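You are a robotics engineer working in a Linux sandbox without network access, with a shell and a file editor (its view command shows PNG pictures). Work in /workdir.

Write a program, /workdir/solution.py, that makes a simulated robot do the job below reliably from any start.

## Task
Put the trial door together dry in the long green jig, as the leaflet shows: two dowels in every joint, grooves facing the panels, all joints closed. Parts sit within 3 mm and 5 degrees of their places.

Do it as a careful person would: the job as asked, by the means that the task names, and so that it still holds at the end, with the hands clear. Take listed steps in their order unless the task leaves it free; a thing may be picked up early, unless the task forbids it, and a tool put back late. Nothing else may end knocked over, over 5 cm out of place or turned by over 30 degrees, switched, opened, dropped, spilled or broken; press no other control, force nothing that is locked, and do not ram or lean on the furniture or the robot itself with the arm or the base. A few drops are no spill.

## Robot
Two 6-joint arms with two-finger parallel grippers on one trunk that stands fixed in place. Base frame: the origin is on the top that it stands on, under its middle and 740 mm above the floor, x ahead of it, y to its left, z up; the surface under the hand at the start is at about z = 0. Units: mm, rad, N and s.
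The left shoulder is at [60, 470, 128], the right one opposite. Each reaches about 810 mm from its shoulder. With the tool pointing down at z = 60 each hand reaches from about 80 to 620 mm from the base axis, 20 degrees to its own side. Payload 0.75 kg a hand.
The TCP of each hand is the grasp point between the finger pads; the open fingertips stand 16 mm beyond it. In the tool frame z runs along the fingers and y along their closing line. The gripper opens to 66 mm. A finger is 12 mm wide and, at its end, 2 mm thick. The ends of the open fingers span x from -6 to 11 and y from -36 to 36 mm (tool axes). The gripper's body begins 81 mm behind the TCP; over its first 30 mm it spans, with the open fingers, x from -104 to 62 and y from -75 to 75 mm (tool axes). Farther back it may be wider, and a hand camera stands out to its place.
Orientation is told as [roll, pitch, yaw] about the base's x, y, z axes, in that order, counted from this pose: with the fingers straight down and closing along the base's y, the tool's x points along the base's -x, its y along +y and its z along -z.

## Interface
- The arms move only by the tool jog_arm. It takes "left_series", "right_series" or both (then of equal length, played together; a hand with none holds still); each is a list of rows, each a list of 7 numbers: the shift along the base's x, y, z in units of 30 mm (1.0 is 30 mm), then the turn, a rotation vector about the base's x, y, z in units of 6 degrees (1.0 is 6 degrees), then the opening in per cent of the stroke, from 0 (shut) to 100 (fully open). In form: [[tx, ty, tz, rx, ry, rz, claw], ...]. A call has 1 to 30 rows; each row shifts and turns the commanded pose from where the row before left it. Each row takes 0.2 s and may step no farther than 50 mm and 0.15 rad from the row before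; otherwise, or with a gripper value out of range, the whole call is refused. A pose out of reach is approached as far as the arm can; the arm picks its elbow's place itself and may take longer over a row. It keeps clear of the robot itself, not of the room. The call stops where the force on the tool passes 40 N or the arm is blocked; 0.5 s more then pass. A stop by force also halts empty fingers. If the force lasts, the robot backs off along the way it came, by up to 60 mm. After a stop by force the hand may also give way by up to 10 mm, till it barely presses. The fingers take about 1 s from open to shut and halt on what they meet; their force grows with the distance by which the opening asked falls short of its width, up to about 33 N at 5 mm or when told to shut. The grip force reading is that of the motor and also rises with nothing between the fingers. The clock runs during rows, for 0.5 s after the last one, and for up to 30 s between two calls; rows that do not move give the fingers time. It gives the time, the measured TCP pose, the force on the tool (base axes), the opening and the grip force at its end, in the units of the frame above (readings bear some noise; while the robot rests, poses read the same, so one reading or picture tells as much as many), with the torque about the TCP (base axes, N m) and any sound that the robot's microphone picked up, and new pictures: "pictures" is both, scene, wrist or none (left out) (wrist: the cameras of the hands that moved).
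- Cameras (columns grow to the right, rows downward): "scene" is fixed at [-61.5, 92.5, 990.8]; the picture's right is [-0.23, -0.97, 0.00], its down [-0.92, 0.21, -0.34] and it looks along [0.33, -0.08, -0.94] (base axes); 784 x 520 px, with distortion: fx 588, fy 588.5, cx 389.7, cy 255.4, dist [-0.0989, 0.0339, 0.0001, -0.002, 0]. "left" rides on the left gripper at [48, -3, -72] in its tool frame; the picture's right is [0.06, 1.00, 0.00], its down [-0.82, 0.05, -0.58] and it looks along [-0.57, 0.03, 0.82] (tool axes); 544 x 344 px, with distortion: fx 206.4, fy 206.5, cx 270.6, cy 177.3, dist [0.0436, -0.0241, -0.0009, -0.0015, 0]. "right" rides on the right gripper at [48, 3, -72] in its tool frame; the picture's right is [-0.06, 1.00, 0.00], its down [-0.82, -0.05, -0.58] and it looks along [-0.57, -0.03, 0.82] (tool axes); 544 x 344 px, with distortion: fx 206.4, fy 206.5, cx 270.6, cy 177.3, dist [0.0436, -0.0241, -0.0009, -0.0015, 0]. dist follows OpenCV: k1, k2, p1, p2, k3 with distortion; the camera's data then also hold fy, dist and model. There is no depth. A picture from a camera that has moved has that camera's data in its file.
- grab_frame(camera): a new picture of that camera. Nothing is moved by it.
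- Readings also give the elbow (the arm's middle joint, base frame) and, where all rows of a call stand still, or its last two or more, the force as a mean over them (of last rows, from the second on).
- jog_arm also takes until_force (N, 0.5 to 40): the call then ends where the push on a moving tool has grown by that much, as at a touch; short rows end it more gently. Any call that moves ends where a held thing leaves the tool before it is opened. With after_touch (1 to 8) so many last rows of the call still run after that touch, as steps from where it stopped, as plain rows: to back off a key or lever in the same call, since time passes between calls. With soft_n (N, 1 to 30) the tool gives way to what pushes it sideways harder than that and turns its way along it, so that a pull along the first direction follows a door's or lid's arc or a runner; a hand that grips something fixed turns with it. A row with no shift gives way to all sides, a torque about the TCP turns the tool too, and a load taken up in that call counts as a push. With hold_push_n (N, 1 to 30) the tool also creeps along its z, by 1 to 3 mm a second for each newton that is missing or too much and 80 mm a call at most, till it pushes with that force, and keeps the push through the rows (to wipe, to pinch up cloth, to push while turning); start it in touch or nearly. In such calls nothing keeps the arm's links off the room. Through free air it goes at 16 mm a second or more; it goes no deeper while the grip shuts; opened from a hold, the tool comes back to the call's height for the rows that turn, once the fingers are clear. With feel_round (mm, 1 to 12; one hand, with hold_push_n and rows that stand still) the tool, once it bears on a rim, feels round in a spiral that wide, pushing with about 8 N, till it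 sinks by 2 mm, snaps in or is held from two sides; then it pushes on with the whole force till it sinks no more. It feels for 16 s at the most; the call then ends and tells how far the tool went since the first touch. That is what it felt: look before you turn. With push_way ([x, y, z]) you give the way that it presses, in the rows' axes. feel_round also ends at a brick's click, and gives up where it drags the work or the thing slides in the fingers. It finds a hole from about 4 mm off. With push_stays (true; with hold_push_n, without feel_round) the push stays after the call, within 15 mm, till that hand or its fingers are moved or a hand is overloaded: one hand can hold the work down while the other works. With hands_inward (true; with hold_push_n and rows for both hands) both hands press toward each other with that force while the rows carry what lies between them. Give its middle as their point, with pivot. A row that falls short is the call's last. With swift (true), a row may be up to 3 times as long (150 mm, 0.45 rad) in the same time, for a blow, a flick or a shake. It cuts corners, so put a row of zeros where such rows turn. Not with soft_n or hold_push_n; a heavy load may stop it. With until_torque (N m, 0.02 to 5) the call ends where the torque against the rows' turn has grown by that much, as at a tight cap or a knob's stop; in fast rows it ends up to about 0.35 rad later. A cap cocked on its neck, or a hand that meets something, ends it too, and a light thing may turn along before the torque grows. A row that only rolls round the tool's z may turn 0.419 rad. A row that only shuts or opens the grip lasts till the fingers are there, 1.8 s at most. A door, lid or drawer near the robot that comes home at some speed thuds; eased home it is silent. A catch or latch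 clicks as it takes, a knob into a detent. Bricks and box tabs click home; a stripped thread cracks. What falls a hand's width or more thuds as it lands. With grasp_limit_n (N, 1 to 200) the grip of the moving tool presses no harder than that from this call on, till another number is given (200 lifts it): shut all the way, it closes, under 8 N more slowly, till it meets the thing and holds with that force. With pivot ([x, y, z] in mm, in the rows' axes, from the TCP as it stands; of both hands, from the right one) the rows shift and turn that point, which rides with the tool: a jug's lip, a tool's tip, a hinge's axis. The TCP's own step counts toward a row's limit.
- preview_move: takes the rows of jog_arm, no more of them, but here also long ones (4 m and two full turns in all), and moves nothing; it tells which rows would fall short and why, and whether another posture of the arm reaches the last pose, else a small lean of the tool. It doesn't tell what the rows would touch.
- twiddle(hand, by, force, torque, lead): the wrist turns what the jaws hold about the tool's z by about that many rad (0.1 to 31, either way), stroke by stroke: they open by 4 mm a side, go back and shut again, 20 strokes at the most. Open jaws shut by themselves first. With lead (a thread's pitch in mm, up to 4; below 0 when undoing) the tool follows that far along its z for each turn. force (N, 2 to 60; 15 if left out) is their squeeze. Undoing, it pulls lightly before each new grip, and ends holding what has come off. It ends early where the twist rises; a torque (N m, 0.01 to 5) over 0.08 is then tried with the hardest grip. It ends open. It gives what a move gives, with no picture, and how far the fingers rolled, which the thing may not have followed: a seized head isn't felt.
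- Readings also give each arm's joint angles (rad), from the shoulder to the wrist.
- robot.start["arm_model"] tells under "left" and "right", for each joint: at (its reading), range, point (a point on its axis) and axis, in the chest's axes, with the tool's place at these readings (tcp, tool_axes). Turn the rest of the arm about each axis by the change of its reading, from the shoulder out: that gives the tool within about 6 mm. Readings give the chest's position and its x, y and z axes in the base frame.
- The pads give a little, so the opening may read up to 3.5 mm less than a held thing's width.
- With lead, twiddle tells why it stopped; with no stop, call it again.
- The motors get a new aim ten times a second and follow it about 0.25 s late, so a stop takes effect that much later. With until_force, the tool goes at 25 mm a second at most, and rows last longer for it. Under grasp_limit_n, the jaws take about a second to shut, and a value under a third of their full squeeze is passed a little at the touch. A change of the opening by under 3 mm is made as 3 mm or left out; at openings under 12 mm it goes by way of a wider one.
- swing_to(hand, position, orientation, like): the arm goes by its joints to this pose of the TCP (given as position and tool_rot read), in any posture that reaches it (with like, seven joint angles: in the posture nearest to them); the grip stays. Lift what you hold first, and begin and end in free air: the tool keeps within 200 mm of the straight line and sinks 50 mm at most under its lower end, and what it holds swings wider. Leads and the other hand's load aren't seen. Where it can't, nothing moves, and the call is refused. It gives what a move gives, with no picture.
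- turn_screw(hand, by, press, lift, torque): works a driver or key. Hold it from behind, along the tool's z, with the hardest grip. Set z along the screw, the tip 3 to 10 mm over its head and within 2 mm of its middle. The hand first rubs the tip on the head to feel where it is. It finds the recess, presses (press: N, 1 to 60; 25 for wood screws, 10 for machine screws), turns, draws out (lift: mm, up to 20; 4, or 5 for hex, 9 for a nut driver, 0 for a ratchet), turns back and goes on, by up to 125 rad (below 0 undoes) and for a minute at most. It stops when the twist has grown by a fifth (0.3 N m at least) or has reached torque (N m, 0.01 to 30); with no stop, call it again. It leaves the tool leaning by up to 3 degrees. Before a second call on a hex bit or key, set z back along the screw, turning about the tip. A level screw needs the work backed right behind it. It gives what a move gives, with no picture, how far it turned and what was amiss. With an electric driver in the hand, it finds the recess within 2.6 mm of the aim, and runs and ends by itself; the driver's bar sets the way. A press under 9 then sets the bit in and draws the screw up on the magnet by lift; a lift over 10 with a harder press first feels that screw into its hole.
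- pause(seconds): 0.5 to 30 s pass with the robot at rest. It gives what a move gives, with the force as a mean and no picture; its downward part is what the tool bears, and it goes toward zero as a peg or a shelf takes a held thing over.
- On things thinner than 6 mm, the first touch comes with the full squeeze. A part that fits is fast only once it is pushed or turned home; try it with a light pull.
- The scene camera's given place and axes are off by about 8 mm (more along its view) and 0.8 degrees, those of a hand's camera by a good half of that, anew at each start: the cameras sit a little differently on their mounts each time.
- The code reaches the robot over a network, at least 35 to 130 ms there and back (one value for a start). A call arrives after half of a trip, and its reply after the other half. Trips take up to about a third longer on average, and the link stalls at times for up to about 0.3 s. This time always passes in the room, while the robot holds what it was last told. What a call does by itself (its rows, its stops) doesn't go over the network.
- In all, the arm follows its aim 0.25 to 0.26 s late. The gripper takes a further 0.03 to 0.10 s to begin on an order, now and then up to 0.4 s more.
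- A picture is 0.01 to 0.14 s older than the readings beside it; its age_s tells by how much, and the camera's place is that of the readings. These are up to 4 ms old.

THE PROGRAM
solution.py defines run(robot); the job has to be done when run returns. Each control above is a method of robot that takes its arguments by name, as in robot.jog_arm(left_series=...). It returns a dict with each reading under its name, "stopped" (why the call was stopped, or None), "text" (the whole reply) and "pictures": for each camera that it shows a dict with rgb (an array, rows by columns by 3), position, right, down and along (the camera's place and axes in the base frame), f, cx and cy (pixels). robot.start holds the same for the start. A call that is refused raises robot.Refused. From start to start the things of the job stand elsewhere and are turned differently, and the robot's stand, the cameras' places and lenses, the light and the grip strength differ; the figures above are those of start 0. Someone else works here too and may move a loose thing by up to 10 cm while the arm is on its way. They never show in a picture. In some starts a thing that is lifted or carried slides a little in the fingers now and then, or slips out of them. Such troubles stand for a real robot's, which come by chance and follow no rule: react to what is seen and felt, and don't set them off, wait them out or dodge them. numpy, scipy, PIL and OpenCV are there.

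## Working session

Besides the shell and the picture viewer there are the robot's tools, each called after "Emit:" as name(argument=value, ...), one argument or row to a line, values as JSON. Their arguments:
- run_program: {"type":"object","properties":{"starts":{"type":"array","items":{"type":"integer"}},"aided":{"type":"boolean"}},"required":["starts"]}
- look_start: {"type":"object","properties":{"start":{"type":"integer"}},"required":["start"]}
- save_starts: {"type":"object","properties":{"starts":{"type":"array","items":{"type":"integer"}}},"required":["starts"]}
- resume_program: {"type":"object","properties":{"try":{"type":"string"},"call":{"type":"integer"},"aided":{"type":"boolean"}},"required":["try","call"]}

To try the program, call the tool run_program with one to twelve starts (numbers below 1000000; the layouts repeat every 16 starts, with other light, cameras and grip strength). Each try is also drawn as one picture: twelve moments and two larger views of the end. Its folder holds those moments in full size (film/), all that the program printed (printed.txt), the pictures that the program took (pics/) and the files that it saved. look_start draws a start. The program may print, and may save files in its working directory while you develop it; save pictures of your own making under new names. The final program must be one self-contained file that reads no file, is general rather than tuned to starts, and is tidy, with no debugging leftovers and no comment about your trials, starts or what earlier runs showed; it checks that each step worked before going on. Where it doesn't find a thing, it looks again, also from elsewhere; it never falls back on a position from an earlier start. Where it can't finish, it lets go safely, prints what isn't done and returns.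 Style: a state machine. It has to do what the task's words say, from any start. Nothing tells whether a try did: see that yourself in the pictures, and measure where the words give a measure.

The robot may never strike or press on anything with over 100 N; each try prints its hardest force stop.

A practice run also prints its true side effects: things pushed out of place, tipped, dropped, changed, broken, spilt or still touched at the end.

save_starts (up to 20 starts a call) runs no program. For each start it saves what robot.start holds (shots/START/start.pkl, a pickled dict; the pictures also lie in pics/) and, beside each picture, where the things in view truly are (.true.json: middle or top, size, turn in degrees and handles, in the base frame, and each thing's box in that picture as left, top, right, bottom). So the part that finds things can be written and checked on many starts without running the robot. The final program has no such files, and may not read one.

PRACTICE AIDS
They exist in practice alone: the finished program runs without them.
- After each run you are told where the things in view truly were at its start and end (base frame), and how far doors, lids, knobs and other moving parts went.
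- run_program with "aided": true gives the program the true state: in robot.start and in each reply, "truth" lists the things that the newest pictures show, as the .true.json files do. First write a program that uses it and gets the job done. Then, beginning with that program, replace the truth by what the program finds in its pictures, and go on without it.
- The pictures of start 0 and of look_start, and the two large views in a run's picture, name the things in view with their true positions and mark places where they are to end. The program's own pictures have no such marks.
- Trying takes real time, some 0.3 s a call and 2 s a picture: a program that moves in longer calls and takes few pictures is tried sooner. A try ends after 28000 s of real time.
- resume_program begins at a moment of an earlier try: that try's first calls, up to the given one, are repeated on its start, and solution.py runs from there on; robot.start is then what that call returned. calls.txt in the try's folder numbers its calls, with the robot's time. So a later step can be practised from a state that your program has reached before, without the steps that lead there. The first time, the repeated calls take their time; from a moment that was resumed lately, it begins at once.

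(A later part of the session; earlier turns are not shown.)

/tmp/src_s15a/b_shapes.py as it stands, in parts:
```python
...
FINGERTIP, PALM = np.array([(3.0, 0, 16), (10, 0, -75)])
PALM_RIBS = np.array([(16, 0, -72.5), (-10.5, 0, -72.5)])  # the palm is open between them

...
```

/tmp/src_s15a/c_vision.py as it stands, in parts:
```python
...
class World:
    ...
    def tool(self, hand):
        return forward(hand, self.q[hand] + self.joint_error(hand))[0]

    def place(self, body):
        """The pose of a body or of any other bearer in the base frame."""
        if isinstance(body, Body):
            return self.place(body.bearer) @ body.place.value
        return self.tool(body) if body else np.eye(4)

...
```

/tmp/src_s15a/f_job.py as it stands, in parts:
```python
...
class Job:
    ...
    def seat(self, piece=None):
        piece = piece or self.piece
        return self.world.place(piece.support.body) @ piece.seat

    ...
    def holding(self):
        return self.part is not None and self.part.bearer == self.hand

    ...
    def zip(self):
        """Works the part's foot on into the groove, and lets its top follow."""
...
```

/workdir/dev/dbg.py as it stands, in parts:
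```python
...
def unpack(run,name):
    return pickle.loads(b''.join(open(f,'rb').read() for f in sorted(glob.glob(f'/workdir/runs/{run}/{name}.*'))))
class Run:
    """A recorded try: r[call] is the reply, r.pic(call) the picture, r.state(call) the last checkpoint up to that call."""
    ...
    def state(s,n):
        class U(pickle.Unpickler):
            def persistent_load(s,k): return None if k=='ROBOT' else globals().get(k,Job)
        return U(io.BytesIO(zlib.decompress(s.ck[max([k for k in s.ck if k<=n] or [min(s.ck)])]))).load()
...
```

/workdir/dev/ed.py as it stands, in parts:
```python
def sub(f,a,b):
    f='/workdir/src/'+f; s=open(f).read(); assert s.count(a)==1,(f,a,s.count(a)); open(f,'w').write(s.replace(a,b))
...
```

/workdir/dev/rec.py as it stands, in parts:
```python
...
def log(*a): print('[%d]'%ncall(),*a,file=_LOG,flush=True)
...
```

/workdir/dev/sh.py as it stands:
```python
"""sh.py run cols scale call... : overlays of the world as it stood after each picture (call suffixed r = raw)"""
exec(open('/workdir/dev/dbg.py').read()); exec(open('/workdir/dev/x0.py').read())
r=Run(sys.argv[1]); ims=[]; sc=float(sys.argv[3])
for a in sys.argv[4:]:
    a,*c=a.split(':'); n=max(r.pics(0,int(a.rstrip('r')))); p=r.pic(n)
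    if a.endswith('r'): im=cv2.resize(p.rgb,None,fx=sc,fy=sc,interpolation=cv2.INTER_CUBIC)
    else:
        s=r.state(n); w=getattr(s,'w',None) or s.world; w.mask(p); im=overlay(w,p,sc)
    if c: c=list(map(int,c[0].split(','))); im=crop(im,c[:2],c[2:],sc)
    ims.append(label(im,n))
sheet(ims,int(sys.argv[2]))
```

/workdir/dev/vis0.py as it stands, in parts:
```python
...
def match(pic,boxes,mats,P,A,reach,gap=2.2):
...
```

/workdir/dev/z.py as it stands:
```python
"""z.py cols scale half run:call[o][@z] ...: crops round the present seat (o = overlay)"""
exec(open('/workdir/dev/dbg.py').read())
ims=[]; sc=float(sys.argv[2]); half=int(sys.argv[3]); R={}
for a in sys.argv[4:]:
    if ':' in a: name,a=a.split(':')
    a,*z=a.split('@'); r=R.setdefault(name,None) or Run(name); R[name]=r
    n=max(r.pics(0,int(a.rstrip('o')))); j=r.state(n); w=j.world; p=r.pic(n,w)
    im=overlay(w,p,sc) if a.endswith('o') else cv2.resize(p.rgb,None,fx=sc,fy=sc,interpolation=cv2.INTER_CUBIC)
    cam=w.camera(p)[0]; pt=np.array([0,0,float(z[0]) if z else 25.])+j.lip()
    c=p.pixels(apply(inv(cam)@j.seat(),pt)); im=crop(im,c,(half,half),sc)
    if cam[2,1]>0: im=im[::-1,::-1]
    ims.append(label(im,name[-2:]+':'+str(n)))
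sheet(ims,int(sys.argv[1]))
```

View /workdir/pics/a.png

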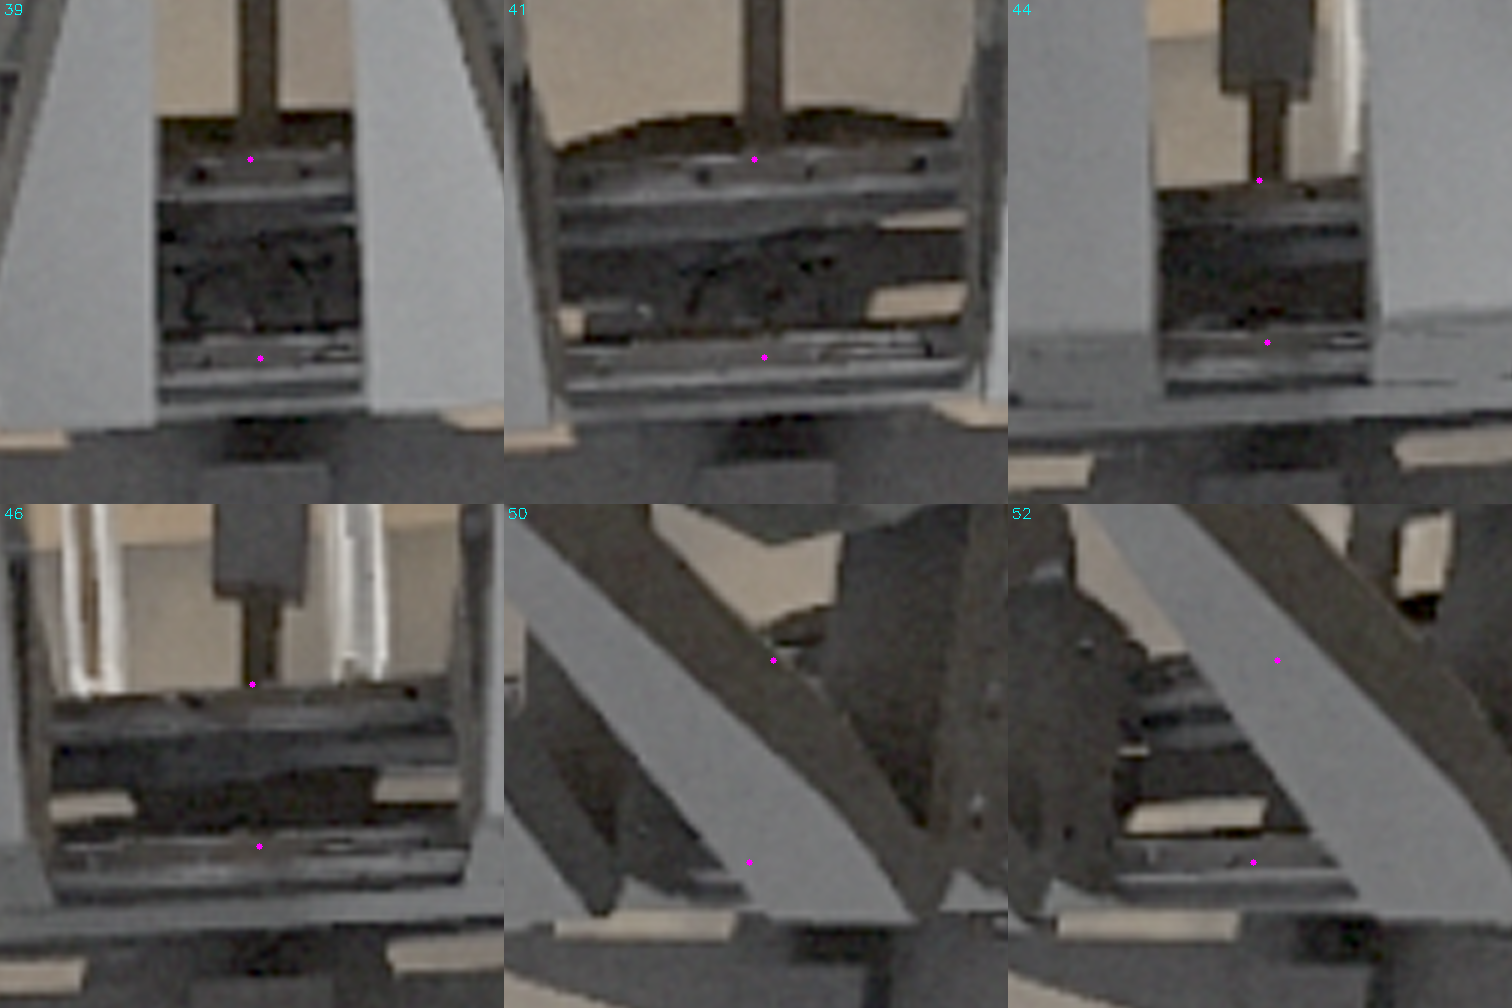

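```bash
cd /workdir && python3 dev/sh.py 045_start53 2 1.4 766 777 778 781
```

```text
(no output)
```

View /workdir/pics/a.png

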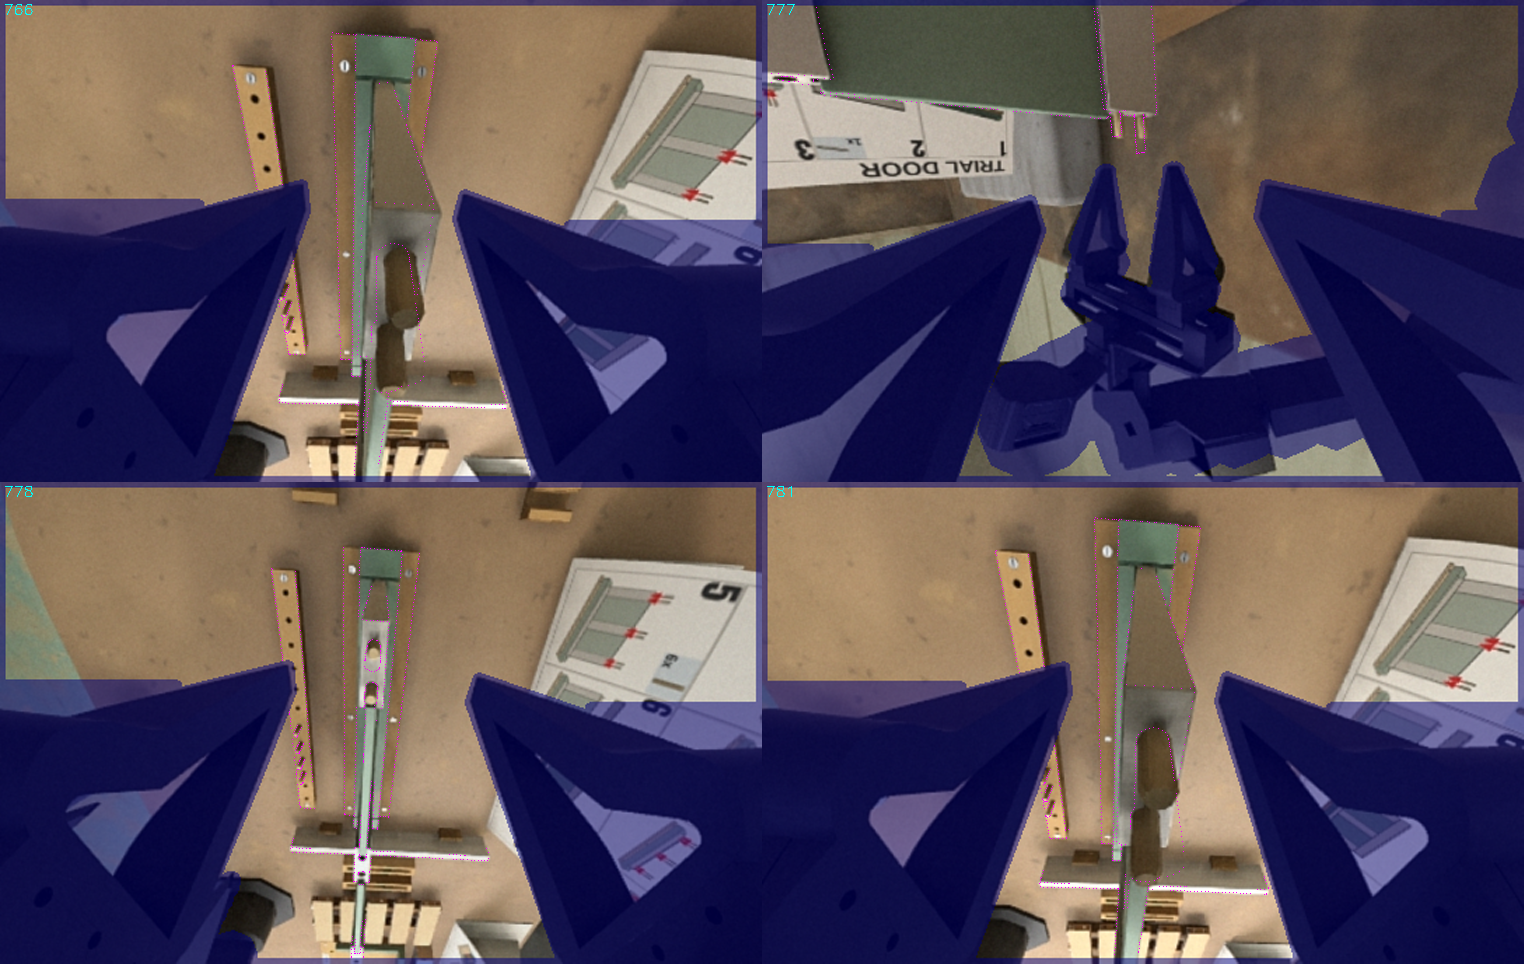

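```bash
cd /workdir && python3 - <<'E'
exec(open('/workdir/dev/ed.py').read())
sub('b_shapes.py','[(16, 0, -72.5), (-10.5, 0, -72.5)]','[(12.6, 0, -73), (-12.6, 0, -73)]')
E
python3 dev/z.py 6 3 42 045_start54:771o@40 776o@40 782o@40 789o@40 811o@40 817o@40 772o@40 777o@40 783o@40 790o@40 812o@40 818o@40 771@40 776@40 782@40 789@40 811@40 817@40 772@40 777@40 783@40 790@40 812@40 818@40
```

```text
(no output)
```

View /workdir/pics/a.png

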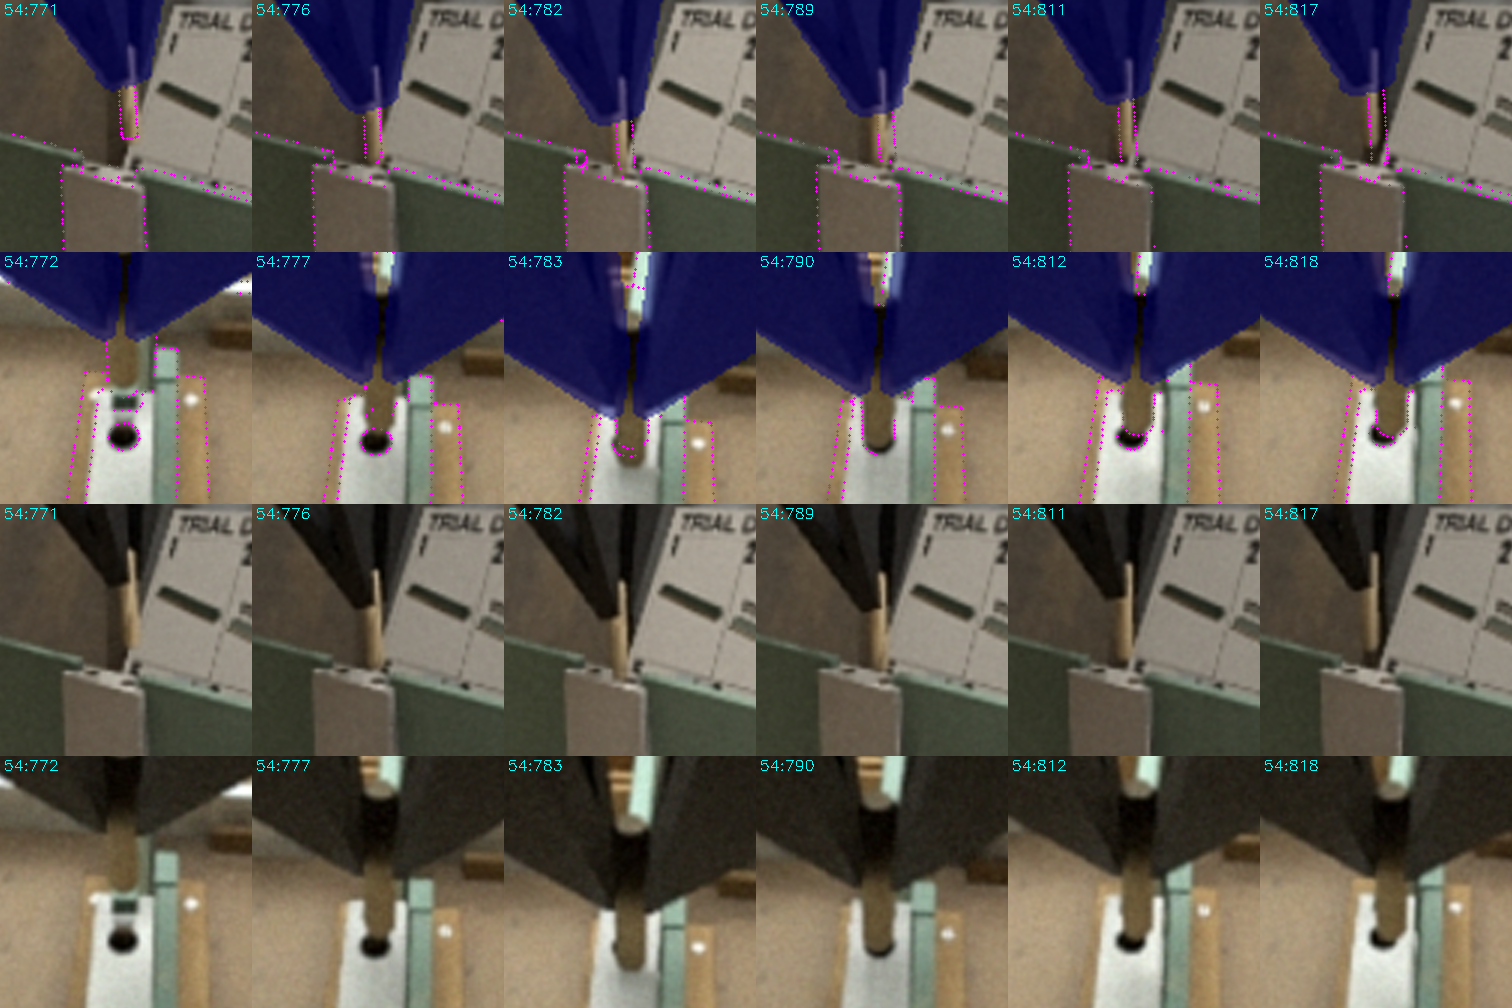

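```bash
cd /workdir && for d in runs/041_* runs/045_*; do echo $d $(grep "wider 6.0" $d/log.txt | awk '{printf "%s%s:%s ", $1,$4,$5}'); done | cut -c1-330; dev/lr 045_start48 225 470 | grep -v "nudge\| grip\|look part\|width" | cut -c1-110 | head -150
```

```text
runs/041_start32 [224]-5:0.67 [259]5:0.82 [1011]5:0.93
runs/041_start33 [154]-5:0.8 [234]-5:0.91 [662]5:0.93 [667]5:0.85
runs/041_start34 [108]5:0.93 [221]5:0.81 [262]5:0.88 [737]5:0.93
runs/041_start35 [236]5:0.85 [312]5:0.79
runs/041_start36
runs/041_start37 [286]5:0.69 [718]5:0.87
runs/041_start38
runs/041_start39 [70]5:0.94 [153]5:0.94 [195]5:0.94 [241]5:0.93 [608]5:0.92 [647]5:0.94
runs/041_start40 [66]-5:0.95 [118]5:0.94 [162]5:0.93 [235]5:0.85 [275]5:0.71 [631]5:0.93
runs/041_start44 [276]5:0.67 [346]5:0.85
runs/041_start45
runs/041_start47 [60]25:0.93 [191]5:0.87 [234]5:0.88 [301]5:0.75
runs/045_start48 [226]5:0.7 [232]5:0.8 [291]-5:0.92 [672]5:0.7 [703]5:0.6 [799]5:0.76 [913]-5:0.93 [923]-5:0.94 [933]5:0.94 [1057]5:0.93 [1137]5:0.89 [1242]5:0.9 [1277]-5:0.93 [1352]-5:0.73
runs/045_start49 [302]5:0.69 [717]5:0.92
runs/045_start50 [75]5:0.92 [138]5:0.93 [179]5:0.93 [186]-5:0.64 [221]5:0.77 [263]5:0.75 [300]5:0.74 [659]5:0.94
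runs/045_start51 [147]5:0.72 [225]5:0.86 [268]5:0.88 [906]-5:0.68 [941]-5:0.76 [1095]5:0.93
runs/045_start52 [207]5:0.5 [259]-5:0.69 [797]5:0.56 [847]-5:0.74
runs/045_start53 [264]5:0.67 [710]-5:0.79
runs/045_start54 [73]5:0.94 [269]5:0.69 [777]25:0.73 [790]-5:0.78 [812]-25:0.81
runs/045_start55 [113]5:0.94 [269]5:0.85 [305]5:0.86 [729]5:0.91 [775]5:0.94 [937]-5:0.96
runs/045_start56 [299]-5:0.88 [780]-5:0.75 [883]-5:0.67
runs/045_start57 [190]5:0.8 [235]5:0.8 [271]5:0.76 [609]5:0.93 [786]5:0.8
runs/045_start59 [71]5:0.92 [155]5:0.93 [233]-5:0.77
runs/045_start60 [102]5:0.93 [188]-5:0.93 [231]5:0.81 [737]5:0.93 [874]5:0.92
[226] look [0.87 0.82]
[226] wider 6.0 5 0.7
[226] look load 0.7
[226] held 55 [-0.02 3.73 0.69 2.84 0.03 0. ]
[226] ## carry dowel under the muntin t=527
[228] watch left 210 45 72 12
[232] look [0.93 0.81 0.97]
[232] wider 6.0 5 0.8
[232] look load 0.8
[232] held [-0.19 3.12 1.64 2.82 0.17 0.01]
[232] ## poise dowel under the muntin t=544
[238] look [0.93 0.82 0.97]
[238] look load 0.83
[238] align [-0.3 -0.56 -0.12 -0.86 0.82 0. ]
[242] look [0.92 0.82 0.96]
[242] look load 0.78
[242] align [-0.1 -0.15 0. -0.84 0.81 0.01]
[242] ## lower dowel under the muntin t=554
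[243] lower [ 0.42 0.21 13.65 -0.61 0.66 0.07] [2.14 2.63 7.64]
[244] lower () [ 0.14 0.39 13.68 -0.62 0.67 0.06] [-2.2 -3.99 10.96]
[245] lower (1.2, 1.2, 0.0) [ 0.73 0.94 13.71 -0.59 0.6 0.07] [-2.96 -5.54 10.21]
[245] TROUBLE lower the part does not enter
[245] ## lift dowel under the muntin t=565
[249] look [0.93 0.81 0.38]
[249] look load 0.79
[249] ## poise dowel under the muntin t=568
[252] look [0.93 0.82 0.42]
[252] look load 0.78
[252] align [-0.06 -0.46 -0.32 -0.71 0.39 -0.23]
[252] ## lower dowel under the muntin t=570
[253] lower [-0.28 -0.59 13.84 -0.46 0.21 -0.29] [-6.27 -9.99 1.69]
[254] lower () [ 0.05 -0.44 13.9 -0.56 0.15 -0.16] [-5.37 -8.32 7.82]
[255] lower (1.2, 1.2, 0.0) [ 0.47 0.09 13.87 -0.59 -0.05 -0.15] [-1.82 -3.7 10.19]
[255] TROUBLE lower the part does not enter
[255] ## lift dowel under the muntin t=581
[259] look [0.93 0.81 0.35]
[259] look load 0.77
[259] ## poise dowel under the muntin t=583
[263] look [0.93 0.83 0.48]
[263] look load 0.8
[263] align [-0.01 -1.03 -1.56 -0.98 0.1 -0.11]
[271] look [0.93 0.82 0.44]
[271] look load 0.74
[271] align [ 0.07 -0.71 -0.91 -0.88 0.28 0.15]
[274] look [0.93 0.82 0.46]
[274] look load 0.67
[274] align [ 0.17 -0.25 -0. -0.81 0.26 0.14]
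[274] ## lower dowel under the muntin t=598
[275] lower [-0.61 1.01 14.33 -0.53 0.17 0.18] [ -6.46 -10.56 0.88]
[276] lower () [-0.42 1.04 14.38 -0.52 0.08 0.18] [ 3.14 5.15 15.68]
[277] lower (1.2, 1.2, 0.0) [-0.08 1.47 14.42 -0.62 0.16 0.04] [ 1.75 1.9 14.63]
[277] TROUBLE lower the part does not enter
[277] ## lift dowel under the muntin t=608
[281] look [0.93 0.81 0.45]
[281] look load 0.67
[281] ## poise dowel under the muntin t=611
[291] look [0.93 0.82 0.52]
[291] wider 6.0 -5 0.92
[291] look load 0.92
[291] align [-1.54 -0.43 -0.44 -0.79 -0.64 0.34]
[301] look [0.93 0.82 0.69]
[301] look load 0.93
[301] align [-1.46 -0.45 -2.41 -0.78 -0.6 0.19]
[311] look [0.93 0.83 0.68]
[311] look load 0.92
[311] align [-1.46 -0.32 -0.77 -0.84 -0.53 0.24]
[321] look [0.94 0.83 0.67]
[321] look load 0.84
[321] align [-1.48 -0.66 -0.96 -1.2 -0.37 0.26]
[331] look [0.94 0.82 0.65]
[331] look load 0.75
[331] align [-1.61 -0.1 0.01 -1.11 -0.34 -0.1 ]
[331] ## lower dowel under the muntin t=671
[332] lower [-0.62 0.17 14.72 -0.86 -0.36 -0.08] [-3.24 -5.28 3.71]
[333] lower () [-1.02 0.22 14.59 -0.84 -0.25 -0.14] [ 1.76 3.41 16.35]
[334] lower (1.2, 1.2, 0.0) [-0.53 0.4 14.66 -1.1 -0.27 -0.05] [ 0.3 0.45 13.35]
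[334] TROUBLE lower the part does not enter
[334] ## lift dowel under the muntin t=682
[338] look [0.93 0.82 0.64]
[338] look load 0.94
[338] ## poise dowel under the muntin t=684
[348] look [0.93 0.82 0.58]
[348] look load 0.89
[348] align [-1.81 -0.38 -1.62 -1.28 0.44 0.2 ]
[358] look [0.93 0.81 0.61]
[358] look load 0.91
[358] align [-1.75 -0.58 -1.73 -1.47 0.56 0.05]
[368] look [0.93 0.81 0.63]
[368] look load 0.9
[368] align [-1.76 -0.7 -1.69 -1.6 0.64 0.06]
[378] look [0.93 0.82 0.62]
[378] look load 0.9
[378] align [-1.87 -0.85 -1.7 -1.65 1.08 0.13]
[388] look [0.94 0.8 0.64]
[388] look load 0.91
[388] align [-1.83 -0.88 -1.5 -1. 0.11 -0.06]
[388] ## lower dowel under the muntin t=745
[389] lower [-0.6 -0.9 14.48 -0.58 -0.12 -0.05] [-4.22 -7.13 5.23]
[390] lower () [-0.78 -0.77 14.61 -0.77 0.05 -0.06] [-5.29 -9.4 8.93]
[391] lower (1.2, 1.2, 0.0) [-0.38 0.06 14.48 -0.83 0.03 -0.13] [ -5.97 -10.38 6.96]
[391] TROUBLE lower the part does not enter
[391] ## lift dowel under the muntin t=755
[395] look [0.93 0.79 0.67]
[395] look load 0.89
[395] ## poise dowel under the muntin t=758
[405] look [0.93 0.8 0.56]
[405] look load 0.79
[405] align [-1.66 -0.39 -1.38 -1.41 -0.05 -0.1 ]
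[415] look [0.94 0.8 0.55]
[415] look load 0.86
[415] align [-1.71 -0.27 -1.26 -1.31 0.22 0.14]
[425] look [0.92 0.8 0.57]
[425] look load 0.84
[425] align [-1.7 -0.42 -1.15 -1.14 0.64 -0.04]
[435] look [0.92 0.81 0.66]
[435] look load 0.82
[435] align [-1.7 -0.58 -1.13 -1.33 0.75 -0.01]
[445] look [0.94 0.81 0.63]
[445] look load 0.87
[445] align [-1.65 -0.78 -1.03 -1.47 0.83 -0.09]
[445] ## lower dowel under the muntin t=818
[446] lower [-0.51 -1.34 13.37 -1.3 0.7 -0.12] [-2.7 -3.33 3.85]
[447] lower () [-0.51 -1.2 13.33 -1.34 0.69 -0.17] [ -6.23 -10.95 8.71]
[448] lower (1.2, 1.2, 0.0) [-0.3 -0.53 13.55 -1.43 0.82 -0.46] [ 1.13 0.77 14.42]
[448] TROUBLE lower the part does not enter
[448] ## lift dowel under the muntin t=828
[452] look [0.93 0.8 0.43]
[452] look load 0.82
[452] ## poise dowel under the muntin t=831
[462] look [0.93 0.81 0.47]
[462] look load 0.67
[462] align [-1.86 -1.49 0.02 -1.19 0.67 0.19]
```

```bash
cd /workdir && python3 dev/z.py 6 3 42 045_start48:241o 248o 273o 300o 394o 500o 242o 249o 274o 301o 395o 501o 241 248 273 300 394 500 242 249 274 301 395 501
```

```text
(no output)
```

View /workdir/pics/a.png

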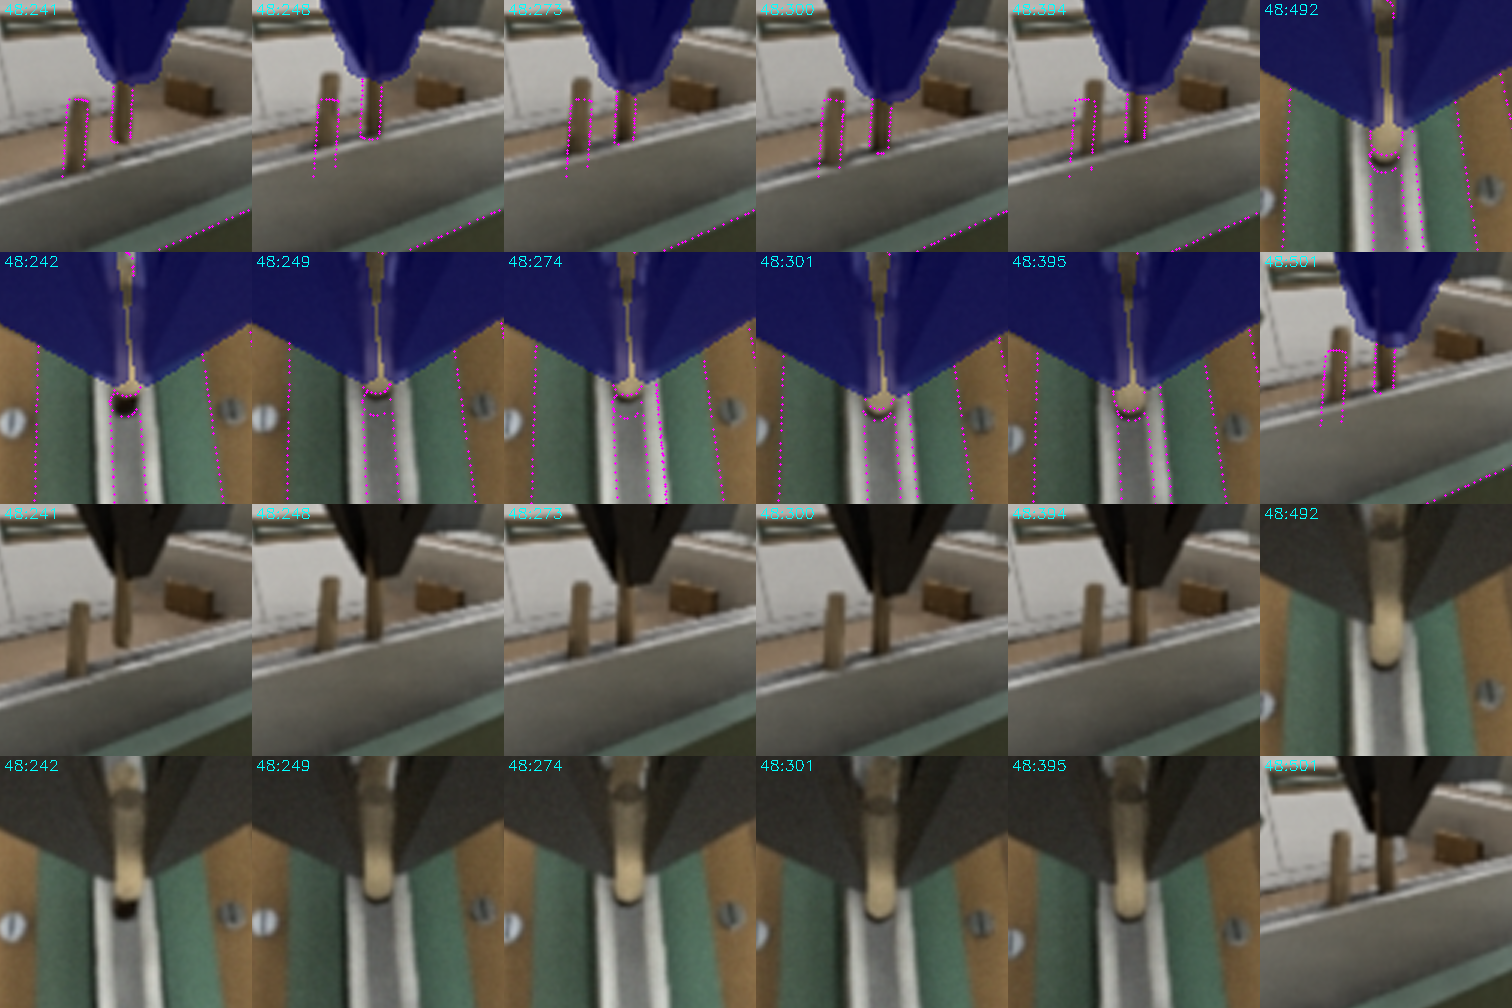

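```bash
cd /workdir && cat dev/rd.py; python3 dev/rd.py 045_start54 left 783 787;  python3 dev/rd.py 045_start54 left 818 832; python3 dev/sh.py 045_start54 2 1.2 827r 840r
```

```text
"""rd.py run hand from to: readings of one hand"""
exec(open('/workdir/dev/dbg.py').read())
r=Run(sys.argv[1]); h=sys.argv[2]
for n in range(int(sys.argv[3]),int(sys.argv[4])+1):
    d=r[n]
    if d['call']=='grab_frame': continue
    j=r.state(n); w=j.world; w.moved(h,read_posture(d,h))
    print(n,d['call'][:5],len(d['args'].get(h+'_series',[])),fmt(w.tool(h)),'F',np.round(d[h+'_ft_force']),'w',d[h+'_grip_width'],'q',np.round(w.q[h]/DEG),' '.join(extra(d['text']))[:150])
784 jog_a 5 [316.5  43.3 272.7] [179.78  14.14  89.97] F [ 2. -2.  7.] w 4.5 q [ 56.  22.  52.   6.  93. -29.] 
785 jog_a 7 [316.6  43.3 272.6] [179.78  14.11  89.97] F [-5.  7.  6.] w 4.5 q [ 56.  22.  52.   6.  93. -29.] 
786 jog_a 29 [317.4  41.4 272.6] [179.62  14.36  89.8 ] F [0. 0. 9.] w 4.5 q [ 56.  22.  51.   6.  93. -29.] 
787 swing 0 [317.2  41.5 272.5] [179.67  14.32  89.8 ] F [ 1. -0.  2.] w 4.5 q [ 56.  22.  51.   6.  93. -29.] 
819 jog_a 6 [317.3  41.2 275.5] [-179.26   11.4    90.42] F [ 2. -4.  5.] w 4.5 q [ 57.  26.  45.   5.  99. -28.] 
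820 jog_a 7 [317.8  40.5 272.7] [-179.03   11.13   90.44] F [ 2. -1.  7.] w 4.5 q [ 57.  26.  45.   5. 100. -28.] 
821 jog_a 7 [318.8  40.2 272.5] [-179.04   11.15   90.54] F [-7. 11.  3.] w 4.5 q [ 57.  27.  44.   5. 100. -28.] 
822 swing 0 [318.6  40.3 272.8] [-179.03   11.13   90.54] F [-0.  2. -2.] w 4.5 q [ 57.  27.  44.   5. 100. -28.] 
823 jog_a 3 [318.7  40.5 272.7] [-179.03   11.05   90.54] F [ 0. -0. -2.] w 19.5 q [ 57.  27.  44.   5. 100. -28.] 
824 jog_a 5 [318.1  40.4 288.5] [-178.92   11.22   90.27] F [-8. 12. -9.] w 19.5 q [ 57.  29.  37.   5. 104. -28.] 
825 jog_a 3 [318.4  40.5 288.6] [-179.01   11.18   90.69] F [-6.  9. -6.] w 55.5 q [ 57.  29.  37.   5. 104. -27.] 
826 jog_a 12 [317.2  48.1 198.2] [179.78   0.12  89.99] F [ 2. -2.  4.] w 55.5 q [ 59.  28.  55.  -2.  96. -28.] 
828 jog_a 4 [316.7  47.8 196.6] [179.97   0.14  89.75] F [  6. -11.   3.] w 55.5 q [ 59.  28.  55.  -2.  96. -28.] 
829 jog_a 3 [316.5  47.9 197.1] [179.83   0.41  89.66] F [ 2. -4. -2.] w 13.4 q [ 59.  28.  56.  -2.  95. -28.] 
830 jog_a 29 [315.4  49.7 184.3] [-179.13   -1.34   89.77] F [-2.  5. -1.] w 13.4 q [ 59.  29.  56.  -2.  95. -28.] 
831 jog_a 29 [315.6  50.  170.9] [-179.01   -1.42   89.85] F [-4.  6.  1.] w 13.4 q [ 59.  29.  59.  -2.  93. -28.] 
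832 swing 0 [315.7  50.2 170.8] [-179.03   -1.48   89.85] F [-2.  4. -0.] w 13.4 q [ 59.  29.  59.  -2.  93. -28.] 
```

View /workdir/pics/a.png

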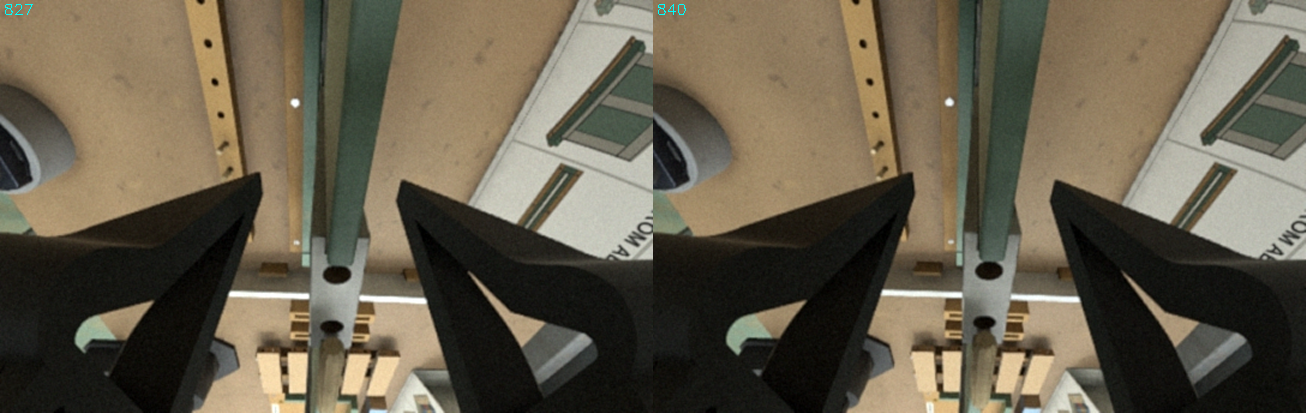

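```bash
cd /workdir && cat > dev/inhand.py <<'E'
"""inhand.py RUN...: where each in-hand estimate puts the dowel's foot when it is latched"""
exec(open('/workdir/dev/dbg.py').read())
import re
for name in sys.argv[1:]:
    r=Run.__new__(Run); r.base,r.ck=unpack(name,'ck'); est={}; tr=0
    for l in open(f'/workdir/runs/{name}/log.txt'):
        m=re.match(r'\[(\d+)\] CHECKPOINT (\w+) dowel (\w+) the (\w+)',l)
        if not m: continue
        n,s=int(m[1]),m[2]
        if s=='hoist': est={}; tr=0
        if s=='lift': tr+=1
        if s in('hoist','carry','poise','release') and s not in est:
            j=r.state(n)
            if not j.holding(): continue
            est[s]=j.part.place.value.copy()
            if s=='release' and len(est)==4:
                V=inv(j.seat())@j.world.tool(j.hand)
                print(name[:3],name[-2:],n,m[3],m[4],j.hand[0],tr,*np.round(np.r_[[(V@e)[:3,3] for e in est.values()]].ravel(),2))
E
timeout 570 dev/par2 dev/inhand.py $(cd runs; ls -d 041_* 045_*) > /tmp/inhand.txt; wc -l /tmp/inhand.txt; python3 - <<'E'
import numpy as np
np.set_printoptions(precision=2,suppress=True,linewidth=200)
R=[l.split() for l in open('/tmp/inhand.txt')]
for key in sorted({(r[3],r[4],r[5]) for r in R}):
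    A=np.array([r[7:] for r in R if (r[3],r[4],r[5])==key],float).reshape(-1,4,3)
    print(key,len(A),'lifts',sum(int(r[6])>0 for r in R if (r[3],r[4],r[5])==key))
    for k,a in ((1,'y'),(2,'z')): print('  ',a,'med',np.median(A[:,:,k],0),'sd',A[:,:,k].std(0),'min',A[:,:,k].min(0),'max',A[:,:,k].max(0))
E
```

```text
217 /tmp/inhand.txt
('in', 'left', 'l') 36 lifts 0
   y med [-0.17 -0.86 -0.92 -0.91] sd [0.71 0.56 0.55 0.56] min [-2.04 -2.41 -2.44 -2.32] max [ 1.11 -0.05 -0.11 -0.1 ]
   z med [9.16 8.98 8.96 8.95] sd [1.94 1.79 1.92 1.92] min [3.99 3.99 3.87 4.01] max [12.09 11.51 12.1  12.09]
('in', 'muntin', 'l') 26 lifts 1
   y med [-0.07 -0.42 -0.81 -0.93] sd [1.19 1.07 1.13 0.72] min [-2.25 -2.46 -2.4  -2.45] max [3.87 3.61 3.66 0.41]
   z med [15.34 15.42 15.26 15.01] sd [4.32 4.27 4.28 3.98] min [1.23 1.37 1.22 1.18] max [21.18 21.5  21.65 17.48]
('in', 'muntin', 'r') 4 lifts 0
   y med [1.56 2.07 2.32 1.95] sd [0.83 0.27 0.52 0.43] min [-0.34  1.51  1.34  1.22] max [1.58 2.19 2.75 2.25]
   z med [15.62 16.02 16.28 16.33] sd [1.91 1.59 1.18 1.38] min [14.26 14.72 14.58 14.65] max [19.38 18.98 17.88 18.52]
('in', 'right', 'r') 20 lifts 0
   y med [0.08 0.85 0.78 0.73] sd [0.65 0.67 0.74 0.7 ] min [-0.77  0.07  0.13  0.1 ] max [1.92 2.25 3.09 2.87]
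   z med [16.56 16.7  16.65 16.63] sd [1.08 1.04 1.   0.96] min [14.28 14.31 14.46 14.41] max [18.6  18.07 17.82 17.74]
('under', 'left', 'l') 44 lifts 0
   y med [ 0.62 -0.31 -0.15 -0.1 ] sd [0.55 0.47 0.4  0.39] min [-0.49 -1.35 -1.13 -1.05] max [2.04 0.81 0.8  0.83]
   z med [11.93 11.68 12.27 12.33] sd [0.89 0.81 0.92 0.96] min [9.29 9.47 9.39 9.33] max [12.76 12.84 13.25 13.05]
('under', 'muntin', 'l') 39 lifts 0
   y med [ 0.47 -0.3  -0.2  -0.13] sd [0.68 0.61 0.59 0.57] min [-0.71 -1.34 -1.33 -1.3 ] max [1.96 0.83 1.03 1.12]
   z med [11.99 11.82 11.81 11.85] sd [0.97 0.92 0.96 0.96] min [9.31 9.58 9.44 9.26] max [13.16 13.37 13.03 13.07]
('under', 'muntin', 'r') 5 lifts 1
   y med [-0.69  1.03  0.76  0.38] sd [2.68 2.54 2.41 0.83] min [-2.01  0.39  0.13 -1.16] max [5.51 7.28 6.59 1.34]
   z med [10.66 10.47 11.57 11.5 ] sd [3.49 3.18 3.16 2.92] min [2.72 3.03 3.92 4.65] max [12.16 11.54 12.35 12.51]
('under', 'right', 'r') 43 lifts 0
   y med [-0.5   0.51  0.38  0.43] sd [0.72 0.58 0.53 0.51] min [-3.   -0.91 -1.09 -1.2 ] max [1.19 1.55 1.68 1.61]
   z med [12.45 12.07 12.36 12.38] sd [0.91 0.73 0.74 0.75] min [8.25 8.57 8.42 8.48] max [14.23 12.97 13.24 13.15]
```

```bash
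cd /workdir && python3 - <<'E'
import numpy as np
np.set_printoptions(precision=1,suppress=True,linewidth=200)
R=[l.split() for l in open('/tmp/inhand.txt')]
A=np.array([r[7:] for r in R],float).reshape(-1,4,3); sg=np.array([1 if r[5]=='l' else -1 for r in R])
A[:,:,1]*=sg[:,None]
D=np.diff(A,axis=1)
print(np.round(np.median(D,0),2).tolist(), np.round(1.48*np.median(abs(D-np.median(D,0)),0),2).tolist())
for r,a,d in zip(R,A,D):
    if (np.abs(d-np.median(D,0))>[[1.6],[1.1],[0.9]]).any(): print(*r[:7],'y',a[:,1],'z',a[:,2])
E
grep -h "held" runs/045_start*/log.txt | awk '{print}' | python3 -c "
import sys,re,numpy as np
for l in sys.stdin:
    v=np.array(re.findall(r'\[([-\d. ]+)\]',l)[1].split(),float)
    if np.abs(v[:3]).max()>3.5: print(l.strip())
" | head -50
```

```text
[[0.0, -0.75, 0.07], [-0.01, 0.02, 0.03], [0.0, 0.03, -0.02]] [[0.09, 0.46, 0.24], [0.04, 0.22, 0.37], [0.04, 0.09, 0.12]]
041 32 237 under right r 0 y [ 0.9 -1.5 -1.1 -1.1] z [11.7 12.1 12.3 12.4]
041 40 94 under left l 0 y [-0.  -0.7 -0.2 -0.3] z [12.8 11.9 13.2 12.8]
041 40 133 under left l 0 y [-0.2 -0.8 -0.4 -0.4] z [12.6 11.5 12.7 12.6]
045 48 684 under muntin r 6 y [-5.5 -7.3 -6.6  1.2] z [2.7 3.  3.9 4.7]
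045 50 113 under left l 0 y [ 0.9 -0.8 -0.5 -0.3] z [11.8 10.7 12.2 12.4]
045 50 156 under left l 0 y [ 1.3 -0.3  0.1  0.2] z [12.3 11.3 12.7 12.8]
045 54 85 under left l 0 y [ 2.  -0.8 -0.5 -0.5] z [12.2 11.8 12.6 12.6]
045 54 822 in muntin l 1 y [ 3.9  3.6  3.7 -1.6] z [21.2 21.5 21.6 15.1]
045 59 90 under left l 0 y [ 1.2 -0.8 -0.1 -0.1] z [12.2 11.4 12.8 13. ]
041 33 158 under left l 0 y [1.5 0.8 0.6 0.1] z [11.4 11.6 10.8  9.9]
041 39 85 under left l 0 y [ 0.6 -1.1 -0.2 -0.3] z [11.9 11.7 13.1 13.1]
041 44 320 under right r 0 y [3.  0.2 0.4 0.2] z [12.4 12.1 12.8 12.5]
045 51 966 in muntin r 0 y [ 0.3 -1.5 -2.8 -1.7] z [19.4 19.  17.9 18.5]
045 57 213 under muntin r 0 y [ 2.  -0.4 -0.1  0. ] z [10.2  9.9 10.8 10.8]
045 60 120 under left l 0 y [ 0.4 -0.3  0.1  0.2] z [12.5 11.7 12.9 12.6]
045 60 756 in left l 0 y [-0.5 -1.4 -1.1 -1.2] z [10.8  9.8 11.2 10.8]
[44]   held 130 [ 0.15 -2.87 -4.58  1.05 -0.34 -0.26]
[226]   held 55 [-0.02  3.73  0.69  2.84  0.03  0.  ]
[507]   held [-0.13 -1.52  4.84 -3.85  0.33  0.02]
[562]   held [-0.11 -1.92  5.47 -4.75  0.33  0.02]
[617]   held [-0.1  -2.33  5.43 -5.34  0.35  0.02]
[672]   held [-0.1  -4.51  2.98 -7.12  0.39  0.02]
[1082]   held [-0.32  1.8   5.54  3.96  0.58 -0.91]
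[1137]   held [-0.35  2.64  5.56  5.27  0.61 -0.91]
[1192]   held [-0.4   3.16  5.73  6.84  0.64 -0.92]
[1247]   held [-0.43  4.51  5.78  8.13  0.67 -0.93]
[1302]   held [-0.42  6.45  6.25 10.68  0.68 -0.94]
[568]   held 55 [ 0.43 -7.03  6.86 -2.22 -0.19 -0.12]
[574]   held [ 1.72 -9.45  8.73 -0.02 -0.59  0.03]
[45]   held 55 [ 0.08 -3.26  4.54  0.95  0.11 -0.06]
[51]   held [ 0.26 -3.14  4.48  1.08 -0.17 -0.05]
[511]   held 55 [ -0.09 -10.48   4.04  -0.56   0.04  -0.21]
[518]   held [ -0.41 -11.42   3.97  -0.74   0.12  -0.2 ]
[636]   held 55 [-0.39  5.62  2.19  1.76  0.29  0.63]
[643]   held [-1.79 -6.72  4.89  0.13  0.75  0.66]
[733]   held 55 [  1.08  -0.42 -13.02  -0.13  -0.4   -0.32]
[739]   held [  0.92  -1.24 -12.69  -0.26  -0.32  -0.38]
[44]   held 55 [-0.1  -6.71 -5.61  1.02 -0.28  0.03]
[50]   held [ 0.   -7.2  -6.37  0.87 -0.2   0.07]
[575]   held 55 [ 0.47 -2.04  4.73 -0.45 -0.22 -0.03]
[581]   held [ 0.68 -4.14  4.95  1.09 -0.25 -0.08]
[393]   held [-0.01 -4.17 -0.66 -0.97  0.04 -0.08]
[44]   held 70 [-0.   -5.27 -4.78  0.54 -0.17 -0.13]
[50]   held [ 0.43 -4.91 -4.16  0.73 -0.73 -0.11]
[44]   held 160 [-0.01 -5.65 -8.37  0.34 -0.05 -0.11]
[50]   held [-0.66 -5.09 -7.28  0.81  0.95 -0.07]
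[490]   held [-0.5  -0.08 -6.42 -0.02  0.13 -0.05]
[542]   held 55 [ 0.32  4.69  0.59  0.86 -0.11 -0.17]
```

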